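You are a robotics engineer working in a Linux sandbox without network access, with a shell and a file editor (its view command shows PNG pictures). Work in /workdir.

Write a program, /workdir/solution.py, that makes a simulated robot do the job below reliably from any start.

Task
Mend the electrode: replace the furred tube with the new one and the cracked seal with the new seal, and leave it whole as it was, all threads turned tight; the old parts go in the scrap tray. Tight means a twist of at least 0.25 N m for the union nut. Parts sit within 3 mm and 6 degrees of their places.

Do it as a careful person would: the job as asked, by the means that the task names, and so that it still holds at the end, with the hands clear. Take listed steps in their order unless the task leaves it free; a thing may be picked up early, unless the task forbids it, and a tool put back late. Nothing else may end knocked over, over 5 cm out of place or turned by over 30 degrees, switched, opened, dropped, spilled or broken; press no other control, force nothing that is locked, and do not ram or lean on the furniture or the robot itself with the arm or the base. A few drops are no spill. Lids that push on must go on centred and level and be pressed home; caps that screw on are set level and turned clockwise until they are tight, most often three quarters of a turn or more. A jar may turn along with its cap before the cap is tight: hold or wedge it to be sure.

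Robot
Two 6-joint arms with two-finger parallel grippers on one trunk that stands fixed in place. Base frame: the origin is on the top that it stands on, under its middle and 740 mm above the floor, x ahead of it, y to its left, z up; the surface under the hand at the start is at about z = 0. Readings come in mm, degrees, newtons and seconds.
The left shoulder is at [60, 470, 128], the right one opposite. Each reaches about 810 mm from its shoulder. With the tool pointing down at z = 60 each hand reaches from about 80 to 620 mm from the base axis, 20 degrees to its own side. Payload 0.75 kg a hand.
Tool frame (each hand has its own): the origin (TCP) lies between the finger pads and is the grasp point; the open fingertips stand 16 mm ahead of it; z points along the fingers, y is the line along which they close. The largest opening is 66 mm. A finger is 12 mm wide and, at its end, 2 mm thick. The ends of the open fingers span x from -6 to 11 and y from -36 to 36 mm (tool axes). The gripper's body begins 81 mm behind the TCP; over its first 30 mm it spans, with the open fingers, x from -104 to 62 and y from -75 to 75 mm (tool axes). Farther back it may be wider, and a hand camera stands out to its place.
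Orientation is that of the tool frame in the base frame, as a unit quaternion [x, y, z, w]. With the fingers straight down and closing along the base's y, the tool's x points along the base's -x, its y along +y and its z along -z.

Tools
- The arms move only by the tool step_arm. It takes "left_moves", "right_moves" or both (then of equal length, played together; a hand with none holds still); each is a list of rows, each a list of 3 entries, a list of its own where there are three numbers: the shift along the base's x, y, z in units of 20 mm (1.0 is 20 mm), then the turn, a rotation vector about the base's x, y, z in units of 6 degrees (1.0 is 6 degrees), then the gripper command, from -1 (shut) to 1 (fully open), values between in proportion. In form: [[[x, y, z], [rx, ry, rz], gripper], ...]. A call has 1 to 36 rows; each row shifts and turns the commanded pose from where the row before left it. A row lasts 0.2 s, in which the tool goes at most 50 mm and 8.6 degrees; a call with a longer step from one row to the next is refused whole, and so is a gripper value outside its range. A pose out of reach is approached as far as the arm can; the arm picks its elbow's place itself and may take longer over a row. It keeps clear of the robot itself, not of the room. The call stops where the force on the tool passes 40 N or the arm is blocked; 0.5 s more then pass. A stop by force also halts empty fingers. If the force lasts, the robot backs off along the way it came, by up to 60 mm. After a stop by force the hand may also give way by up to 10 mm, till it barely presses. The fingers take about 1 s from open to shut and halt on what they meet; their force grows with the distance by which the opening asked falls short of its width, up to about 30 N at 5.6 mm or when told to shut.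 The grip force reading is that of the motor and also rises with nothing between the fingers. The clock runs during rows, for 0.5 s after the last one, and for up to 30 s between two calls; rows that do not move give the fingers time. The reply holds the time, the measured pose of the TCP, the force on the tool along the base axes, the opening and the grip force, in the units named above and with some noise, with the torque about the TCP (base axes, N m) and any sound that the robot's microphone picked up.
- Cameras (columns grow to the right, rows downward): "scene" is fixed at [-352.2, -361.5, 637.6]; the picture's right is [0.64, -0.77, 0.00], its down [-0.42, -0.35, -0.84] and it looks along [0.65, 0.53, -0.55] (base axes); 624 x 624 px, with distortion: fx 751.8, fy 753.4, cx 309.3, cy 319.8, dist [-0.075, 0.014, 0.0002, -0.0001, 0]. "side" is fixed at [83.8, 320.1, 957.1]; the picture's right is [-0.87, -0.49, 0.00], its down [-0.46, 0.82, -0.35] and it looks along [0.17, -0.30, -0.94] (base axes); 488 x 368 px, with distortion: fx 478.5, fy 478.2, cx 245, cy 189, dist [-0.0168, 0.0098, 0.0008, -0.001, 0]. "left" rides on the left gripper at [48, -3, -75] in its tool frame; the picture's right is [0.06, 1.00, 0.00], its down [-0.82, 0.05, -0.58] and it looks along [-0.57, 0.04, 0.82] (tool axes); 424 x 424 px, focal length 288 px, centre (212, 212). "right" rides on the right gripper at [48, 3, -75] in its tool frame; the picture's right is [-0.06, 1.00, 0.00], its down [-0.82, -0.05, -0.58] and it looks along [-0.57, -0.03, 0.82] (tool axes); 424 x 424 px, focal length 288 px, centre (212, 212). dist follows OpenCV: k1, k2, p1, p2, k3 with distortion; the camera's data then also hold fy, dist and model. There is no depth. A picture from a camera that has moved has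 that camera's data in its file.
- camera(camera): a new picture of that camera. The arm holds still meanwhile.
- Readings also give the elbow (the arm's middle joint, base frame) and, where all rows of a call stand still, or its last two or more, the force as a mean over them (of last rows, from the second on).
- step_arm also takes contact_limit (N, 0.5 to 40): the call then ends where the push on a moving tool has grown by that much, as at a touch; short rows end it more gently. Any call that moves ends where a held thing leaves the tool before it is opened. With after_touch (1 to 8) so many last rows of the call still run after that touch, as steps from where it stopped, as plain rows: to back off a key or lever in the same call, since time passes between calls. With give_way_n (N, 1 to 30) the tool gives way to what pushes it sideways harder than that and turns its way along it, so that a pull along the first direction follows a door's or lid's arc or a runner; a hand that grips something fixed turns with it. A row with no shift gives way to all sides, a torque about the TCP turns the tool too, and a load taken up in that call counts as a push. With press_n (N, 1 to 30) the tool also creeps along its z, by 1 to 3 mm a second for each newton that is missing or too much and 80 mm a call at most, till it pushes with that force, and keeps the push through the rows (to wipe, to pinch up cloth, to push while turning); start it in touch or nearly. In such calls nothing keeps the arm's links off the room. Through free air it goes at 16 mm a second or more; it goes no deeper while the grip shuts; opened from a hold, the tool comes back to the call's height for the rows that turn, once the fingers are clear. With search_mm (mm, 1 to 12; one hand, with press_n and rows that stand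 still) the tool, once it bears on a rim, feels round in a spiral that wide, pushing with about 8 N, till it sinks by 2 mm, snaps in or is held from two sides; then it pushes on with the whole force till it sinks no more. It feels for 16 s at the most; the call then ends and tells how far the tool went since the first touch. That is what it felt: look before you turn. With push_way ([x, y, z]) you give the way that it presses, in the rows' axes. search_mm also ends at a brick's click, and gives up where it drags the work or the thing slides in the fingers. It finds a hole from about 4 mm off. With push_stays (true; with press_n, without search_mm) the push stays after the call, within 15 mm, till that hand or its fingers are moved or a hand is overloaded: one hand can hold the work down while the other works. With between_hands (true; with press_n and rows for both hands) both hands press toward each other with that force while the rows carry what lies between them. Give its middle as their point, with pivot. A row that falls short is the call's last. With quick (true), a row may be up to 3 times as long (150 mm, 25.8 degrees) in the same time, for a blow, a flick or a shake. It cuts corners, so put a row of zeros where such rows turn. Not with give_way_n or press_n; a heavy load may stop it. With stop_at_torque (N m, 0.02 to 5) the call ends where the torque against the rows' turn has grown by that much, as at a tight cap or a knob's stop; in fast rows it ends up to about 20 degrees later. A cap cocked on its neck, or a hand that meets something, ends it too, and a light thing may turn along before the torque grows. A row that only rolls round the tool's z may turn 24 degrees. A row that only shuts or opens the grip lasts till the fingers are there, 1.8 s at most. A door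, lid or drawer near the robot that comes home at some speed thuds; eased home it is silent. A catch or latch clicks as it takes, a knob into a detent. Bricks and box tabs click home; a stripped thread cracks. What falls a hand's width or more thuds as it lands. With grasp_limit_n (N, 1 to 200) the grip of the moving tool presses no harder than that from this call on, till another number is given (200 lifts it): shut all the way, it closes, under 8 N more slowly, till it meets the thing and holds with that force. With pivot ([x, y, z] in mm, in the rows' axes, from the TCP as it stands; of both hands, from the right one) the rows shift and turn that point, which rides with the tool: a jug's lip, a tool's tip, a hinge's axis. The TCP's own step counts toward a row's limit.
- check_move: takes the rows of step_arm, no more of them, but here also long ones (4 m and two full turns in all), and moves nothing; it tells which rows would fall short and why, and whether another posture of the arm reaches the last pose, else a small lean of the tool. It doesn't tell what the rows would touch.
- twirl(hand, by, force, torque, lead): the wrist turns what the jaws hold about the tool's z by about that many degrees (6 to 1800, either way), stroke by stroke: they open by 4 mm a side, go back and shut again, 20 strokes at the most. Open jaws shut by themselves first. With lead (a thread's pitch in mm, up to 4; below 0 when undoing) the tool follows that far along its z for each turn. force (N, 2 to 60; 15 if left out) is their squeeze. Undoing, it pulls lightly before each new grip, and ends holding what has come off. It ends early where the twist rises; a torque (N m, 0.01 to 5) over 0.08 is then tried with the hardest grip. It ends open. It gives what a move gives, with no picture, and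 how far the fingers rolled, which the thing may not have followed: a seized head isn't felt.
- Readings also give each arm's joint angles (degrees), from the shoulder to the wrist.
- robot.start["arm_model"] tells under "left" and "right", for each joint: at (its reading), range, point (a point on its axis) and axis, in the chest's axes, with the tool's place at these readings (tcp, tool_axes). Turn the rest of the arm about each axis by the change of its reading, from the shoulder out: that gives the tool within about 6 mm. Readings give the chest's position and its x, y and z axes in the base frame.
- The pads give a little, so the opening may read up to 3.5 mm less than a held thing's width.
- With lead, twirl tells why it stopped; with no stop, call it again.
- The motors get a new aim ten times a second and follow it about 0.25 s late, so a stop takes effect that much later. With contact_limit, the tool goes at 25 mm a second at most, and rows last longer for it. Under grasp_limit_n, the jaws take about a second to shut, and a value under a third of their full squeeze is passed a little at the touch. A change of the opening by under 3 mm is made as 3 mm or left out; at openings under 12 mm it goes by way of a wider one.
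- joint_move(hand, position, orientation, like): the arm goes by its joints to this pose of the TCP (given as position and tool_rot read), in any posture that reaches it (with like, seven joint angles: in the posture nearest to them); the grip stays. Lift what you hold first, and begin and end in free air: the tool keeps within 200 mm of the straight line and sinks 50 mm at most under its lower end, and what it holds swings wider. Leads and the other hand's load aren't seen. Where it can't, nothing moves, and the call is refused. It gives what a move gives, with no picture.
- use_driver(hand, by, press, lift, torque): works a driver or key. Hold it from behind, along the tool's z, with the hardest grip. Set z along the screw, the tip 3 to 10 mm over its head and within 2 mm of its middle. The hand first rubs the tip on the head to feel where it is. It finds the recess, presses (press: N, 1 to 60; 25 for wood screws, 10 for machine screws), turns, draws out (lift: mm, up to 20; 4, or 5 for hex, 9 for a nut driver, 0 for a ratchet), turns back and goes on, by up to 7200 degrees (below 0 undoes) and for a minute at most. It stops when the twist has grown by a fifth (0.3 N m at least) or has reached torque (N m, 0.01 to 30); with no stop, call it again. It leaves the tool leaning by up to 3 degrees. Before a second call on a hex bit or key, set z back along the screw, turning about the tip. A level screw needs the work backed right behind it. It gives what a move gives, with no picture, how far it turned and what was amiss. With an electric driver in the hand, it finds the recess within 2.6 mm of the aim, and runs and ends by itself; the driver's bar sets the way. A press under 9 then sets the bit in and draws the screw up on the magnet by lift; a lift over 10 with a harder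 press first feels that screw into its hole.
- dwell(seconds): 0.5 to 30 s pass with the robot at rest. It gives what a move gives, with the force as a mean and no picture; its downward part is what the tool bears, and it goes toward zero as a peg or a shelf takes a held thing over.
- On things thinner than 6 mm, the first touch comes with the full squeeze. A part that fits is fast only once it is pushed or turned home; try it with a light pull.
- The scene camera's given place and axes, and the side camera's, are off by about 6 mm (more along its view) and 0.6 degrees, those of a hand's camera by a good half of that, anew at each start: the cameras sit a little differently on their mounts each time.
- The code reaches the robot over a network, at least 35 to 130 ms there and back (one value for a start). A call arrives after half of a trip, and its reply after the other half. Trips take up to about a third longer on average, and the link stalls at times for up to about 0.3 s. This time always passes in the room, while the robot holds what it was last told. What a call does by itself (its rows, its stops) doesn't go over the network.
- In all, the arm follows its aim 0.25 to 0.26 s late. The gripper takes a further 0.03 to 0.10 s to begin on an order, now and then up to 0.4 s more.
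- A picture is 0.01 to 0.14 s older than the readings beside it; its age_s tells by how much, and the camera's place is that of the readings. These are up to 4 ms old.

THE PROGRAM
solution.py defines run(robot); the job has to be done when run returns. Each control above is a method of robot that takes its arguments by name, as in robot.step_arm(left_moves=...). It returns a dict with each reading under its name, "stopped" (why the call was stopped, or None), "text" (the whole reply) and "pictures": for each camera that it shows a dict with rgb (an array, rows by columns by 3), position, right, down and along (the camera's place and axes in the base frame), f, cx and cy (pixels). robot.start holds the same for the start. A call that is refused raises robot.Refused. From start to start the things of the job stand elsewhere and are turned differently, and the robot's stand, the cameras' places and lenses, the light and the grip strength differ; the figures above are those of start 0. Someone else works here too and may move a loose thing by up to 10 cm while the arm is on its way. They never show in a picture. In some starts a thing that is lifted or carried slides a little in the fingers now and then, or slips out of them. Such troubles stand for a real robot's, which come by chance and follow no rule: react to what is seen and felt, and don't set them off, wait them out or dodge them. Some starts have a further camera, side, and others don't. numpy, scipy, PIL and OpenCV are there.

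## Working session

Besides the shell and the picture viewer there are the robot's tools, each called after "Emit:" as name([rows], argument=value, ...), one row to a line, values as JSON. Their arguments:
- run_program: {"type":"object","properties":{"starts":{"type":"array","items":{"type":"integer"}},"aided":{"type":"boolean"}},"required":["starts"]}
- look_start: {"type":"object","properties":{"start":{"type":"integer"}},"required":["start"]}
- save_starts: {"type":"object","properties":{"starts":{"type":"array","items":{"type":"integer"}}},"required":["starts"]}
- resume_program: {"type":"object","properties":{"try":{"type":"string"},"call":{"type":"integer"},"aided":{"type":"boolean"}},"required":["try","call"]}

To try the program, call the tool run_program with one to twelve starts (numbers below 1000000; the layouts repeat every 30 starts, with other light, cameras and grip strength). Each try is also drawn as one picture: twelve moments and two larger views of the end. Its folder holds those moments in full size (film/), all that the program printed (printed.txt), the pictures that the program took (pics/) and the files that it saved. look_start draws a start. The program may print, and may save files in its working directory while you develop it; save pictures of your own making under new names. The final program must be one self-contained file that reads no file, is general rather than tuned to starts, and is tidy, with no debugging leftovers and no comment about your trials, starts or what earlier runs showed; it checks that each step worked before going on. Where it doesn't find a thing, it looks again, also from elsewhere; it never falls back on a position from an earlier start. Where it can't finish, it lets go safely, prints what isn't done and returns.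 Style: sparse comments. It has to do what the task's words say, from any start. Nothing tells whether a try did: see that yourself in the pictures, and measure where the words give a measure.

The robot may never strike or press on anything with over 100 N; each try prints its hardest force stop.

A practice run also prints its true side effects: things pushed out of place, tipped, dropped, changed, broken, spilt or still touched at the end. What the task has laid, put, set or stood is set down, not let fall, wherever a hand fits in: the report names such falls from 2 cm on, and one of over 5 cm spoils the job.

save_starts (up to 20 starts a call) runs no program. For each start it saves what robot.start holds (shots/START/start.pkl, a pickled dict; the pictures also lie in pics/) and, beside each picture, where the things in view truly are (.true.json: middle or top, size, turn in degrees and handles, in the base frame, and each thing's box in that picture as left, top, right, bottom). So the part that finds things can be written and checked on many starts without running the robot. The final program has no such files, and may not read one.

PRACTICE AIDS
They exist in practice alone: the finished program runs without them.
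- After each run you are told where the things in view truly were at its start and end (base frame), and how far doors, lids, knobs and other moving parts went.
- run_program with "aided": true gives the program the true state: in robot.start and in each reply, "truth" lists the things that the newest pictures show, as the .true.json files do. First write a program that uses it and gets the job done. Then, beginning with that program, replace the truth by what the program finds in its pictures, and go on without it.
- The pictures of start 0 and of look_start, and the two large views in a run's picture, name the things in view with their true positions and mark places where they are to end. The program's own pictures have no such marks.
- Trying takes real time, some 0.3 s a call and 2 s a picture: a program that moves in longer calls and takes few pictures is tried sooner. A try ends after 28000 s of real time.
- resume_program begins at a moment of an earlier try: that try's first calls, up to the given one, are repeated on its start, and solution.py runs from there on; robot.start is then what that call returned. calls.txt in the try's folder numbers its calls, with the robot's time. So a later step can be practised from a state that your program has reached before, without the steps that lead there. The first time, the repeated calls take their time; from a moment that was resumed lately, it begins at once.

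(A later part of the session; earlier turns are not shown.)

Emit:
run_program(starts=[0,11], aided=true)

```text
start 0: the program ran to its end; ended at 101 s after 64 calls; force stops 0; side effects: el tip is still touched; picture: runs/019_start0/film.png
truly, at the start (base frame, mm): new tube middle [190.0, -62.0, 49.0], turned -90.0 degrees; new seal middle [190.0, -112.0, 17.0], turned -90.0 degrees; electrode shank middle [210.0, 100.0, 113.0], turned -90.0 degrees; spatter guard middle [210.0, 100.0, 122.0], turned -90.0 degrees; union nut middle [210.0, 100.0, 91.0], turned -90.0 degrees; electrode tip middle [210.0, 100.0, 162.0], turned -90.0 degrees; scrap tray top [320.0, -100.0, 4.0], turned -90.0 degrees; electrode holder middle [210.0, 100.0, 43.0], turned -90.0 degrees; scrap tray middle [320.0, -100.0, 13.0], turned -90.0 degrees; leaflet middle [540.0, 79.0, 133.0], turned -103.0 degrees
truly, at the end (base frame, mm): new tube middle [190.0, -62.0, 49.0], turned -90.0 degrees; new seal middle [190.0, -112.0, 17.0], turned -90.0 degrees; electrode shank middle [219.0, 292.0, 19.0], turned -16.0 degrees; thrust collar middle [222.0, 299.0, 17.0], turned -17.0 degrees; spatter guard middle [172.0, 222.0, 18.0], turned 177.0 degrees; union nut middle [212.0, 270.0, 24.0], turned 163.0 degrees; electrode tip middle [294.0, 336.0, 154.0], turned -51.0 degrees; furred tube middle [210.0, 100.0, 83.0], turned -89.0 degrees; cracked seal middle [210.0, 100.0, 85.0], turned -88.0 degrees; scrap tray top [320.0, -100.0, 4.0], turned -90.0 degrees; electrode holder middle [210.0, 100.0, 43.0], turned -90.0 degrees; leaflet middle [540.0, 79.0, 133.0], turned -103.0 degrees; scrap tray middle [320.0, -100.0, 13.0], turned -90.0 degrees
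rasp.tool(rest.at(31)), 30)
    ~~~~~~~~~~~~~^^^^^^^^^^^^^^^^^^^^^^^^^^^^^^^^^^^^^^^^^^^
  File "solution.py", line 905, in approach
    while not (view := self.arrive(site, goal_of(), back)):
                       ~~~~~~~~~~~^^^^^^^^^^^^^^^^^^^^^^^
  File "solution.py", line 902, in arrive
    return self.sight(site)
           ~~~~~~~~~~^^^^^^
  File "solution.py", line 823, in sight
    others = self.occluders(view)
  File "solution.py", line 816, in occluders
    raise Trouble(f'the {self.held.part.name} is not seen in the fingers')
<run_path>.Trouble: the head is not seen in the fingers

start 11: the program ran to its end; ended at 104 s after 66 calls; force stops 0; side effects: el tip is still touched; picture: runs/019_start11/film.png
truly, at the start (base frame, mm): new tube middle [140.0, -162.0, 49.0], turned -90.0 degrees; new seal middle [140.0, -212.0, 17.0], turned -90.0 degrees; electrode shank middle [160.0, 0.0, 113.0], turned -90.0 degrees; spatter guard middle [160.0, 0.0, 122.0], turned -90.0 degrees; union nut middle [160.0, 0.0, 91.0], turned -90.0 degrees; electrode tip middle [160.0, 0.0, 162.0], turned -90.0 degrees; scrap tray top [270.0, -200.0, 4.0], turned -90.0 degrees; scrap tray middle [270.0, -200.0, 13.0], turned -90.0 degrees; leaflet middle [418.0, 144.0, 133.0], turned -102.0 degrees; electrode holder middle [160.0, 0.0, 43.0], turned -90.0 degrees
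truly, at the end (base frame, mm): new tube middle [140.0, -162.0, 49.0], turned -90.0 degrees; new seal middle [140.0, -212.0, 17.0], turned -90.0 degrees; electrode shank middle [143.0, 157.0, 21.0], turned -70.0 degrees; spatter guard middle [135.0, 153.0, 20.0], turned 123.0 degrees; union nut middle [162.0, 167.0, 25.0], turned 119.0 degrees; electrode tip middle [247.0, 236.0, 156.0], turned -62.0 degrees; furred tube middle [160.0, 0.0, 83.0], turned -89.0 degrees; cracked seal middle [160.0, 0.0, 85.0], turned -89.0 degrees; scrap tray top [270.0, -200.0, 4.0], turned -90.0 degrees; leaflet middle [418.0, 144.0, 133.0], turned -102.0 degrees; electrode holder middle [160.0, 0.0, 43.0], turned -89.0 degrees; scrap tray middle [270.0, -200.0, 13.0], turned -90.0 degrees
rasp.tool(rest.at(31)), 30)
    ~~~~~~~~~~~~~^^^^^^^^^^^^^^^^^^^^^^^^^^^^^^^^^^^^^^^^^^^
  File "solution.py", line 905, in approach
    while not (view := self.arrive(site, goal_of(), back)):
                       ~~~~~~~~~~~^^^^^^^^^^^^^^^^^^^^^^^
  File "solution.py", line 902, in arrive
    return self.sight(site)
           ~~~~~~~~~~^^^^^^
  File "solution.py", line 823, in sight
    others = self.occluders(view)
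  File "solution.py", line 816, in occluders
    raise Trouble(f'the {self.held.part.name} is not seen in the fingers')
<run_path>.Trouble: the head is not seen in the fingers
```

```bash
cd /workdir; ls; ls runs | tail -8; wc -l src/*.py dev/*.py; cat runs/019_start0/notes.txt | cut -c1-260
```

```text
dev
mk.sh
mont.py
pics
runs
shots
solution.py
src
src_old
start0
summ.py
v
013_start0
014_start0
015_start0
016_start0
017_start0
018_start0
019_start0
019_start11
    89 src/a_geom.py
   118 src/b_solid.py
   173 src/c_view.py
    33 src/d_model.py
   253 src/e_hand.py
    75 src/f_grasp.py
   459 src/g_job.py
    21 dev/a1.py
    16 dev/a10.py
    16 dev/a11.py
    13 dev/a2.py
    21 dev/a3.py
    52 dev/a4.py
    20 dev/a5.py
    14 dev/a6.py
    16 dev/a7.py
    18 dev/a8.py
    22 dev/a9.py
    25 dev/ba.py
    39 dev/ba2.py
    30 dev/base0.py
    12 dev/bp.py
    16 dev/common.py
    42 dev/dbg.py
    15 dev/e1.py
    21 dev/e10.py
    21 dev/e2.py
    16 dev/e3.py
    21 dev/e4.py
    30 dev/e5.py
    17 dev/e6.py
    44 dev/e7.py
    36 dev/e8.py
    98 dev/e9.py
    29 dev/f1.py
    29 dev/kin0.py
    15 dev/lib.py
    29 dev/mod0.py
    14 dev/plot.py
    15 dev/tr.py
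   201 dev/vis0.py
  2244 total
0 ===== survey 0.0
6 find holder 0.87
6 find stand 0.84
6 find tray 0.8
6 find rest 0.92
8 ===== look_at_rest 8.2
11 lock rest [(0.97, 282), (0.97, 283), (0.98, 283), (0.64, 171), (0.55, 119), (0.65, 172)]
11 locked [301.94, 335.31, 0.0] 0.66 [1.48, -0.67, 2.79, -0.67, -1.45, 0.01]
14 sight rest 0 0.94 308 [1.58, 0.16, 1.76, -0.92, -1.43, -0.07]  tube[190, -62, 49] t0 seal[190, -112, 17] t0 nut[210, 100, 91] t0
14 ===== undo_nut 13.5
18 lock holder [(0.95, 230), (0.95, 230), (0.68, 161), (0.92, 225), (0.92, 225), (0.68, 159)]
18 locked [214.63, 103.5, 0.0] 0.85 [0.62, -1.65, 1.41, -2.39, -0.66, -0.06]
20 sight holder 0 0.94 220 [0.84, -1.8, 1.34, -2.24, -0.61, 0.07]  tube[190, -62, 49] t0 seal[190, -112, 17] t0 nut[210, 100, 91] t0
23 sight holder 0 0.89 194 [0.63, -2.42, 1.55, -2.2, -0.52, 0.05]  tube[190, -62, 49] t0 seal[190, -112, 17] t0 nut[210, 100, 91] t0
49 ===== park_head 81.0
51 sight holder 0 0.88 137 [-0.03, -1.16, 3.16, -2.39, -0.94, 0.14]  tube[190, -62, 49] t0 seal[190, -112, 17] t0 nut[210, 100, 98] t0
55 take head [0.45, -0.49, 0.5, -0.49, 0.06, -0.2]
58 took 19.4 29.2 [0.36, -0.49, 0.4, -0.48, 0.04, -0.45] tube[190, -62, 49] t0 seal[190, -112, 17] t0 nut[210, 100, 98] t0
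62 HEARD ['heard: pop, thud']
64 held 20 0.19 [-19.18, -0.13, 3.08, 0.08, -11.0, -0.01]
64 Traceback (most recent call last):
  File "solution.py", line 1238, in run
    try: f(robot)
         ~^^^^^^^
  File "solution.py", line 1262, in run
    note('=====',step.__name__,job.link.last['clock']); step()
                                                        ~~~~^^
  File "solution.py", line 1046, in park_head
    self.approach(rest, lambda: grasp.tool(rest.at(31)), 30)
    ~~~~~~~~~~~~~^^^^^^^^^^^^^^^^^^^^^^^^^^^^^^^^^^^^^^^^^^^
  File "solution.py", line 905, in approach
    while not (view := self.arrive(site, goal_of(), back)):
                       ~~~~~~~~~~~^^^^^^^^^^^^^^^^^^^^^^^
  File "solution.py", line 902, in arrive
    return self.sight(site)
           ~~~~~~~~~~^^^^^^
  File "solution.py", line 823, in sight
    others = self.occluders(view)
  File "solution.py", line 816, in occluders
    raise Trouble(f'the {self.held.part.name} is not seen in the fingers')
<run_path>.Trouble: the head is not seen in the fingers
```

```bash
cd /workdir; cat src/a_geom.py src/b_solid.py src/d_model.py
```

```text
"""Mends a spot-welding electrode: swaps its cooling tube and its seal, and closes it again."""
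import itertools

import cv2
import numpy as np
from scipy.spatial.transform import Rotation as Rot


class Trouble(Exception):
    """A step did not work."""


# ---------------------------------------------------------------- poses (mm, degrees)

UP = np.array([0.0, 0.0, 1.0])


def pose(p=(0, 0, 0), rv=(0, 0, 0)):
    T = np.eye(4)
    T[:3, :3] = Rot.from_rotvec(np.array(rv, float), degrees=True).as_matrix()
    T[:3, 3] = p
    return T


def inv(T):
    M = np.eye(4)
    M[:3, :3] = T[:3, :3].T
    M[:3, 3] = -T[:3, :3].T @ T[:3, 3]
    return M


def apply(T, P):
    return np.asarray(P, float) @ T[:3, :3].T + T[:3, 3]


def rotvec(T):
    return Rot.from_matrix(T[:3, :3]).as_rotvec(degrees=True)


def unit(v):
    return v / (np.linalg.norm(v, axis=-1, keepdims=True) + 1e-12)


def norm(v):
    return float(np.linalg.norm(v))


def gap(A, B):
    """Shift and turn that lead from pose A to pose B."""
    return np.r_[B[:3, 3] - A[:3, 3], rotvec(B @ inv(A))]


def moved(T, step):
    M = pose(rv=step[3:]) @ T
    M[:3, 3] = T[:3, 3] + step[:3]
    return M


def raised(T, dz):
    return pose((0, 0, dz)) @ T


def tool_pose(p, heading, tilt=0.0):
    """Fingers down, leaning by tilt toward the heading, which is also the way the camera looks."""
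    return pose(p, (0, 0, heading)) @ pose(rv=(0, 180 - tilt, 0))


def standing(foot, heading, axis=UP):
    """The pose of a round thing with its foot here and its z along the axis."""
    turn = np.cross(UP, axis)
    return pose(foot, unit(turn) * np.degrees(np.arctan2(norm(turn), axis[2]))) @ pose(rv=(0, 0, heading))


def toward(heading):
    return np.array([np.cos(np.radians(heading)), np.sin(np.radians(heading)), 0])


def bearing(v):
    return float(np.degrees(np.arctan2(v[1], v[0])))


def wrap(angle):
    return (angle + 180) % 360 - 180


def lean(T):
    return float(np.degrees(np.arccos(np.clip(T[2, 2], -1, 1))))


# ---------------------------------------------------------------- solids

# Colours of upward faces, and how bright the sides are beside them.
TABLE, BLUE, BLACK, SCREW = (58, 88, 95, 1), (61, 89, 116, 0.68), (45, 52, 57, 0.62), (26, 29, 34, 0.9)
COPPER, BRASS, GOLD = (85, 62, 50, 1), (110, 85, 35, 1), (150, 125, 50, 1)
IVORY, WHITE, GREEN = (135, 135, 122, 0.94), (150, 152, 150, 1), (65, 160, 92, 0.5)
RED, AZURE, ORANGE = (150, 55, 50, 1), (55, 95, 160, 1), (140, 110, 95, 0.75)
PINK, BORE, RUBBER, UNKNOWN = (140, 105, 85, 1), (50, 25, 15, 1), (45, 48, 48, 0.8), (0, 0, 0, 0)


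class Solid:
    """A box (half sizes a, b), a tube (radii a, b) or a ball (radius a); edges tells whether to look for its outline."""

    def __init__(self, kind, T, a, b, h, colour, edges=True):
        self.kind, self.T, self.a, self.b, self.h, self.colour, self.edges = kind, T, a, b, h, colour, edges

    def hit(self, rays):
        """Distance along each ray from the origin, and the shade of the face met."""
        o, d = -self.T[:3, 3] @ self.T[:3, :3], rays @ self.T[:3, :3]
        d = np.where(np.abs(d) < 1e-9, 1e-9, d)
        if self.kind == 'ball':
            mid = -d @ o
            q = mid * mid - o @ o + self.a ** 2
            return np.where((q > 0) & (mid > 0), mid - np.sqrt(np.abs(q)), np.inf), np.ones(len(d))

        def span(r):
            flat = (d[:, :2] ** 2).sum(1)
            mid = -(d[:, :2] @ o[:2]) / flat
            q = mid * mid - (o[:2] @ o[:2] - r * r) / flat
            half = np.where(q > 0, np.sqrt(np.abs(q)), -1e6)
            return mid - half, mid + half

        z0, z1 = np.sort([-o[2] / d[:, 2], (self.h - o[2]) / d[:, 2]], axis=0)
        if self.kind == 'box':
            half = np.array([self.a, self.b])
            near, far = np.sort([(-half - o[:2]) / d[:, :2], (half - o[:2]) / d[:, :2]], axis=0)
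            s0, s1 = near.max(1), far.min(1)
        else:
            s0, s1 = span(self.a)
        t, shade = np.maximum(z0, s0), np.where(z0 > s0, 1.0, self.colour[3])
        if self.kind == 'tube' and self.b:
            i0, i1 = span(self.b)
            hole = (t > i0) & (t < i1)
            t, shade = np.where(hole, i1, t), np.where(hole, 0.35, shade)
        return np.where((t < np.minimum(z1, s1)) & (t > 0), t, np.inf), shade

    def distance(self, P):
        p = apply(inv(self.T), P)
        if self.kind == 'box':
            across = np.linalg.norm(np.maximum(np.abs(p[:, :2]) - (self.a, self.b), 0), axis=1)
        else:
            across = np.maximum(np.hypot(p[:, 0], p[:, 1]) - self.a, 0)
        return float(np.hypot(across, np.maximum(np.abs(p[:, 2] - self.h / 2) - self.h / 2, 0)).min())

    def outline(self, step):
        """Points on the edges and on the silhouette seen from the origin, with their tangents."""
        o = -self.T[:3, 3] @ self.T[:3, :3]
        a, b, h = self.a, self.b, self.h
        points, tangents = [], []

        def line(p, q):
            p, q = np.array(p, float), np.array(q, float)
            n = max(int(round(norm(q - p), 1) / step), 1)
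            points.append(p + np.outer((np.arange(n) + 0.5) / n, q - p))
            tangents.append(np.tile(unit(q - p), (n, 1)))

        def circle(centre, r, u=(1, 0, 0), v=(0, 1, 0)):
            n = max(int(2 * np.pi * round(r, 1) / step), 10)
            w = np.arange(n)[:, None] * 2 * np.pi / n
            points.append(centre + r * (np.cos(w) * u + np.sin(w) * v))
            tangents.append(np.cos(w) * v - np.sin(w) * u)

        if self.kind == 'box':
            corners = [(a, b), (-a, b), (-a, -b), (a, -b)]
            for p, q in zip(corners, corners[1:] + corners[:1]):
                line((*p, 0), (*q, 0))
                line((*p, h), (*q, h))
                line((*p, 0), (*p, h))
        elif self.kind == 'ball':
            k, u = a * a / (o @ o), unit(np.cross(o, [0.1, 0.9, 0.3]))
            circle(o * k, a * np.sqrt(abs(1 - k)), u, np.cross(unit(o), u))
        else:
            for r, z in itertools.product((a, b) if b else (a,), (0, h)):
                circle(UP * z, r)
            far = norm(o[:2])
            for side in (1, -1) if far > a else ():
                w = np.arctan2(o[1], o[0]) + side * np.arccos(a / far)
                line((a * np.cos(w), a * np.sin(w), 0), (a * np.cos(w), a * np.sin(w), h))
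        return apply(self.T, np.vstack(points)), np.vstack(tangents) @ self.T[:3, :3].T


def box(x, y, sx, sy, z0, z1, colour, edges=True):
    return Solid('box', pose((x, y, z0)), sx / 2, sy / 2, z1 - z0, colour, edges)


def tube(outer, bore, z0, z1, colour, x=0, y=0, edges=True):
    return Solid('tube', pose((x, y, z0)), outer / 2, bore / 2, z1 - z0, colour, edges)


def placed(solids, T):
    return [Solid(s.kind, T @ s.T, s.a, s.b, s.h, s.colour, s.edges) for s in solids]


def hiding(solids, T, margin=1.0):
    return [Solid(s.kind, T @ s.T, s.a + margin, s.b + margin if s.kind == 'box' else 0, s.h, UNKNOWN, False)
            for s in solids]


def cast(solids, rays):
    depth, which = np.full(len(rays), np.inf), np.full(len(rays), -1)
    colour = np.tile(np.array(TABLE[:3], float), (len(rays), 1))
    for i, solid in enumerate(solids):
        t, shade = solid.hit(rays)
        near = t < depth
        depth[near], which[near], colour[near] = t[near], i, np.outer(shade[near], solid.colour[:3])
    return depth, colour, which


# ---------------------------------------------------------------- the things of the job

def holder_solids():
    solids = [box(0, 0, 68, 96, 0, 25.6, BLUE), box(0, 0, 40, 40, 0, 29.5, ORANGE),
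              tube(39.5, 0, 29.5, 72, COPPER), tube(36.2, 20.5, 72, 82, PINK), tube(24.5, 20.5, 82, 85, PINK),
              tube(20.8, 0, 72, 80, BORE, edges=False)]
    solids += [tube(9.5, 0, 25.6, 30.2, SCREW, x, y) for x in (24, -24) for y in (38, -38)]
    for turn, colour in ((-90, AZURE), (90, RED)):
        nipple = [tube(9.7, 0, 34, 40.5, colour), tube(10, 0, 19, 34, UNKNOWN, edges=False)]
        solids += placed(nipple, pose((0, 0, 48.4), (turn, 0, 0)))
    return solids


def plate_solids(middle, length, socket, rails):
    solids = [box(0, middle, 51.8, length, 0, 5.8, BLACK), tube(19.8, 10, 5.8, 25.3, BLACK, y=socket)]
    solids += [box(0, rails + y, 33.7, 6, 5.8, 14, BLACK) for y in (8, -8)]
    return solids + [tube(6.8, 0, 5.8, 9, SCREW, -19 * k, middle + k * (length / 2 - 6.9)) for k in (1, -1)]


HOLDER = holder_solids()
STAND = plate_solids(-28, 111.8, 0, -50)
REST = plate_solids(-42, 139.8, -44, -84) + [tube(31.7, 22, 5.8, 25.3, BLACK)]
NUT = [tube(47, 0, 8, 36, UNKNOWN, edges=False), tube(46.5, 0, 36, 41, GOLD, edges=False),
       tube(44.2, 0, 42.1, 45.3, IVORY), tube(29.3, 21.4, 45.3, 69.5, IVORY)]
SHANK = [tube(20, 0, 0, 92, COPPER, edges=False), Solid('ball', pose((0, 0, 97)), 9.7, 0, 0, COPPER)]
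HEAD = NUT + SHANK
OLD_TUBE = [tube(9, 0, 0, 85, UNKNOWN, edges=False)]
OLD_SEAL = [tube(35, 25, 0, 6, RUBBER)]
NEW_TUBE = [tube(8.4, 0, 0, 18, BRASS, edges=False), tube(9.1, 5.5, 18, 84, WHITE), tube(7.8, 5.5, 84, 85, WHITE)]
TRAY = [box(0, 0, 110, 150, 0, 25, RED)]
NEW_SEAL = [tube(34.9, 25.2, 0, 5.8, GREEN)]
```

```bash
cd /workdir; cat src/e_hand.py src/f_grasp.py
```

```text
# ---------------------------------------------------------------- an arm with its hand and camera

JOINTS = [0, 1, 3, 4, 5, 6]
OPEN = 66.0
# A fully open finger's outline as its camera sees it, and the rest of its bulk (tool frame).
FINGER = np.array([[13.8, 47.8, -13.3], [8.4, 33.2, 16.3], [-1.6, 32.9, 15.5], [-20.2, 38.0, -36.7]])
FINGER_ROOT = np.array([[16, 53, -22], [20, 110, -30], [10, 110, -60], [-30, 38, -60], [14, 33, -40]])
# How much error (mm squared) a move of each joint is expected to leave.
JOINT_COST = np.array([0.08, 0.8, 0.25, 0.03, 0.05, 0.02])
# How far (degrees) a joint's command leads it at rest, and how much more it takes to move it.
BIAS, FRICTION = np.array([0, -0.8, -0.5, 0, -0.1, 0]), np.array([0.25, 1.0, 0.5, 0.18, 0.3, 0.15])
BODY = np.array(list(itertools.product(np.linspace(-104, 70, 12), np.linspace(-75, 75, 11), (-81, -110))))


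class Hand:
    """Poses given to and taken from a hand are true ones: its readings, corrected by what its camera saw."""

    def __init__(self, link, name):
        self.link, self.name = link, name
        start = link.last
        model, chest = start['arm_model'][name], np.array(start['chest position'])
        self.zero = np.array(model['at'])[JOINTS]
        self.range = np.array(model['range'])[JOINTS]
        self.points = np.array(model['point'])[JOINTS] + chest
        self.axes = unit(np.array(model['axis'])[JOINTS])
        self.home = pose(np.array(model['tcp']) + chest,
                         Rot.from_matrix(np.array(model['tool_axes']).T).as_rotvec(degrees=True))
        self.shoulder = self.points[1]
        self.span = norm(self.points[2] - self.points[1]) + norm(self.points[4] - self.points[2])
        self.wrist = apply(inv(self.home), self.points[4])
        self.command = self.reading()
        self.grip = OPEN
        self.bias, self.friction, self.way = BIAS, FRICTION, np.zeros(6)
        self.error = np.zeros(6)
        self.mount = inv(self.reading()) @ View(start['pictures'][name]).T

    def read(self, key):
        return self.link.last[f'{self.name}_{key}']

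    def reading(self):
        return pose(self.read('position'), Rot.from_quat(self.read('tool_rot')).as_rotvec(degrees=True))

    def pose(self):
        return moved(self.reading(), self.error)

    def width(self):
        return self.read('grip_width')

    def forward(self, q):
        T, axes, points = np.eye(4), [], []
        for axis, point, angle in zip(self.axes, self.points, q - self.zero):
            axes.append(T[:3, :3] @ axis)
            points.append(apply(T, point))
            turn = pose(rv=axis * angle)
            turn[:3, 3] = point - turn[:3, :3] @ point
            T = T @ turn
        T = T @ self.home
        return T, np.vstack([np.radians(np.cross(axes, T[:3, 3] - np.array(points))).T, np.array(axes).T])

    def joints(self, T, q=None):
        q = np.array(self.read('joint angles'))[JOINTS] if q is None else q
        for _ in range(25):
            now, J = self.forward(q)
            step = gap(now, T)
            if np.abs(step).max() < 0.005:
                break
            q = q + np.clip(np.linalg.solve(J.T @ J + 1e-4 * np.eye(6), J.T @ step), -15, 15)
        return q

    def spare_reach(self, T):
        return self.span - norm(apply(T, self.wrist) - self.shoulder)

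    def within_reach(self, T):
        """The pose, leant outward as far as it takes to reach it."""
        axis = np.cross(toward(self.outward(T[:3, 3])), UP)
        for more in range(45):
            leant = moved(T, np.r_[0, 0, 0, axis * more])
            if self.spare_reach(leant) > 16:
                return leant
        raise Trouble('a place is out of reach')

    def bulk(self, T, opening):
        """Points on the fingers and the body, for the tool at T."""
        fingers = [(x, side * (opening / 2 + y), z) for side in (-1, 1) for z in (16, 8, 0, -15, -35, -60)
                   for x in (-2 + 0.35 * (z - 16), 9 - 0.15 * (z - 16)) for y in (0, 2 - 0.45 * (z - 16))]
        return apply(T, np.vstack([fingers, BODY]))

    def outward(self, p):
        return bearing(np.asarray(p)[:2] - self.shoulder[:2])

    def send(self, aims, still=0, **options):
        """Plays the commanded poses as rows; tells whether a limit that was asked for ended the call."""
        rows, grip = [], float(np.clip(2 * self.grip / OPEN - 1, -1, 1))
        for aim in aims:
            step = gap(self.command, aim)
            parts = int(max(norm(step[:3]) / 45, norm(step[3:]) / 8.2)) + 1
            rows += [[(step[:3] / parts / 20).tolist(), (step[3:] / parts / 6).tolist(), grip]] * parts
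            self.command = aim
        return self.play(rows + [[[0, 0, 0], [0, 0, 0], grip]] * still, **options)

    def twist(self):
        return self.read('joint angles')[6]

    def roll(self, twist, rate=22.0, **options):
        """Turns the last joint alone to this angle, which grows anticlockwise as seen from above."""
        angle = self.twist() - twist
        n, grip = int(abs(angle) / rate) + 1, float(np.clip(2 * self.grip / OPEN - 1, -1, 1))
        row = [[0, 0, 0], (self.command[:3, 2] * angle / n / 6).tolist(), grip]
        self.command = self.command @ pose(rv=(0, 0, angle))
        return self.play([row] * n, **options)

    def jump(self, goal):
        """A move by the joints in free air; after it the commanded pose is known exactly."""
        self.command = self.aim(self.joints(self.within_reach(moved(goal, -self.error))), 0)
        self.link.call('joint_move', hand=self.name, position=self.command[:3, 3].tolist(),
                       orientation=Rot.from_matrix(self.command[:3, :3]).as_quat().tolist())

    def play(self, rows, **options):
        for i in range(0, len(rows), 36):
            reply = self.link.call('step_arm', **{f'{self.name}_moves': rows[i:i + 36]}, **options)
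            if reply['stopped'] or 'out of reach' in reply['text']:
                self.command = self.reading()
                if reply['stopped'] and {'stop_at_torque', 'contact_limit'} & set(options):
                    return True
                raise Trouble(reply['stopped'] or 'a place is out of reach')
        return False

    def aim(self, q, way):
        """The command that brings the joints to q when they get there moving the given ways."""
        return self.forward(q + self.bias + self.friction * way)[0]

    def glide(self, *goals, speed=22.0, **options):
        """Straight lines through the goals, at speed mm a row."""
        now = self.reading()
        q, aims = self.joints(now), []
        for goal in goals:
            step = gap(now, self.within_reach(moved(goal, -self.error)))
            n = int(max(norm(step[:3]) / speed, norm(step[3:]) / 6.5)) + 1
            for k in range(1, n + 1):
                last, q = q, self.joints(moved(now, step * k / n), q)
                self.way = np.tanh((q - last) * n / 0.3)
                aims.append(self.aim(q, self.way))
            now = moved(now, step)
        return self.send(aims, **options)

    def miss(self, goal, point):
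        """Where a point of the tool, and the tool's attitude, fall short of the goal."""
        return gap(self.pose() @ pose(point), goal @ pose(point))

    def settle(self, goal, point=(0, 0, 0), across=0.6, height=1.5, tries=10):
        """Small moves in free air, against the joints' friction, until the tool's point is at the goal."""
        scale = np.array([1, 1, across / height, 0.7, 0.7, 0.25])
        for _ in range(tries):
            miss = self.miss(goal, point)
            if norm(miss[:2]) < across and abs(miss[2]) < height and norm(miss[3:5]) < 1.2:
                return True
            q = self.joints(self.reading())
            T, J = self.forward(q)
            J[:3] += np.radians(np.cross(J[3:].T, T[:3, :3] @ np.array(point, float))).T
            step = self.fewest_joints(J * scale[:, None], miss * scale)
            way = np.sign(step)
            self.send([self.aim(q + step, way)])
            short = np.clip(q + step - self.joints(self.reading()), -0.6, 0.6) * np.abs(way)
            turned = way * self.way < 0
            self.friction = np.clip(self.friction + 0.15 * short * way * turned, 0.4 * FRICTION, 2 * FRICTION)
            self.bias = np.clip(self.bias + short * np.where(turned, 0.3, 0.5), BIAS - 1.2 * FRICTION, BIAS + FRICTION)
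            self.way = np.where(way != 0, way, self.way)
        return False

    @staticmethod
    def fewest_joints(J, miss):
        best, least = np.zeros(6), np.inf
        for used in map(np.array, itertools.product((False, True), repeat=6)):
            if used.any():
                step = np.zeros(6)
                step[used] = np.linalg.solve(J[:, used].T @ J[:, used] + 0.01 * np.eye(used.sum()), J[:, used].T @ miss)
                cost = norm(miss - J @ step) ** 2 + JOINT_COST[used].sum()
                if cost < least:
                    best, least = step, cost
        return best

    def relax(self):
        """Takes the wind-up out of the arm, so that it stays where it is."""
        self.send([self.aim(self.joints(self.reading()), 0)])

    def set_grip(self, width, force=200):
        self.grip = width
        self.send([], still=3, grasp_limit_n=force)

    def look(self):
        view = View(self.link.call('camera', camera=self.name)['pictures'][self.name])
        view.reading, view.given = self.reading(), view.T
        view.T = self.pose() @ self.mount
        blind = np.zeros(view.blind.shape, np.uint8)
        for side in (-1, 1):
            bulk = apply(inv(self.mount), self.finger(np.vstack([FINGER, FINGER_ROOT]), side))
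            cv2.fillConvexPoly(blind, cv2.convexHull(view.pixels(bulk).astype(np.int32)), 1)
        view.blind = cv2.dilate(blind, np.ones((9, 9))) > 0
        return view

    def finger(self, points, side):
        return (points + [0, (self.width() - OPEN) / 2, 0]) * [1, side, 1]

    def calibrate(self):
        """Finds the camera's true place on the hand from the outline of the open fingers."""
        view = self.look()
        given = inv(view.given) @ view.reading
        view.blind[:] = False
        points, tangents = [], []
        for side, (i, n) in itertools.product((-1, 1), ((0, 16), (1, 8), (2, 22))):
            a, b = self.finger(FINGER[i:i + 2], side)
            points.append(a + np.linspace(0.1, 0.9, n)[:, None] * (b - a))
            tangents.append(np.tile(unit(b - a) * -side, (n, 1)))
        points, tangents = np.vstack(points), np.vstack(tangents)

        def edges_at(T):
            P, D = apply(T, points), tangents @ T[:3, :3].T
            keep = view.shows(P)
            return P[keep], view.normals(P[keep], D[keep]), np.tile(unit(np.ones(3)), (keep.sum(), 1))

        fits = [view.fit(pose((0, 0, along)) @ given, edges_at, (4, 4, 6, 0.25, 0.25, 0.25), reach=24)
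                for along in (0, -4, 4, -8, 8, -12, 12)]
        T, share, _ = max(fits, key=lambda f: round(f[1], 1))
        if share > 0.6:
            self.mount = inv(T)
        return share > 0.6

    def correct(self, view, T):
        """Takes T as the true pose of the camera that took the picture."""
        view.T = T
        self.error = gap(view.reading, T @ inv(self.mount))


class Link:
    def __init__(self, robot):
        self.robot, self.last, self.sounds = robot, robot.start, []

    def call(self, name, **arguments):
        try:
            reply = getattr(self.robot, name)(**arguments)
        except self.robot.Refused as refusal:
            raise Trouble(f'{name} was refused: {refusal}')
        if 'left_position' in reply:
            self.last = reply
        self.sounds += [line for line in reply['text'].splitlines() if line.startswith('heard')]
        return reply

    def heard(self, sound):
        """Whether the sound came since it was last asked for."""
        before, self.sounds = self.sounds, [line for line in self.sounds if sound not in line]
        return len(before) > len(self.sounds)


# ---------------------------------------------------------------- places and grasps

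class Site:
    """A fixture, and the loose things that are known to sit on it."""

    def __init__(self, name, solids):
        self.name, self.fixed, self.loose = name, solids, {}
        self.T, self.errors = None, {}

    def solids(self):
        return placed(self.fixed + [s for group in self.loose.values() for s in group], self.T)

    def put(self, part, z, y=0, play=0):
        T = pose((0, y, z))
        self.loose[part] = hiding(part.solids, T, play) if play else placed(part.solids, T)

    def at(self, z, y=0):
        return apply(self.T, (0, y, z))

    def middle(self):
        return apply(self.T, self.fixed[0].T[:3, 3])

    def reversed(self):
        slab = self.fixed[0].T
        return self.T @ slab @ pose(rv=(0, 0, 180)) @ inv(slab)


class Part:
    """A round thing that is gripped at this height over its foot, at this depth along the fingers."""

    def __init__(self, name, solids, width, force, height, depth):
        self.name, self.solids, self.width, self.force = name, solids, width, force
        self.height, self.pad = height, np.array([3.4, 0, depth])


class Grasp:
    """G is the part's pose in the tool's frame."""

    def __init__(self, hand, part, tilt):
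        self.hand, self.part, self.tilt = hand, part, tilt
        self.G = inv(tool_pose((0, 0, part.height), 0, tilt) @ pose(-part.pad))

    def tool(self, foot, heading=None, axis=UP):
        """The tool's pose for the part standing with its foot here."""
        return standing(foot, self.hand.outward(foot) if heading is None else heading, axis) @ inv(self.G)

    def pose(self):
        return self.hand.pose() @ self.G

    def foot(self):
        return self.pose()[:3, 3]

    def holds(self):
        return self.hand.grip == 0 and abs(self.hand.width() - self.part.width) < 3.5

    def check(self):
        if not self.holds():
            raise Trouble(f'the {self.part.name} is not in the fingers')

    def refit(self, view):
        """Finds how the part lies in the fingers; tells whether it was seen there."""
        C, pad, fits = inv(self.hand.mount), pose(self.part.pad), []
        for slide, swing in itertools.product((0, 4, -4, 8), (0, 6, -6, 12, -12)):
            G = pad @ pose(rv=(0, swing, 0)) @ inv(pad) @ self.G @ pose((0, 0, -slide))
            fits.append(view.fit_solids(C @ G, self.part.solids, (), (3, 1, 3, 1.5, 5, 0.5), frame=C @ pad, step=1.2))
            if fits[-1][1] > 0.7:
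                break
        T, share, _ = max(fits, key=lambda f: f[1])
        note('held', len(fits), share, gap(self.G, self.hand.mount @ T))
        if share > 0.45:
            G = self.hand.mount @ T
            self.G = G @ pose(rv=(0, 0, bearing(G[1, :3]) - 90))
        return share > 0.45
```

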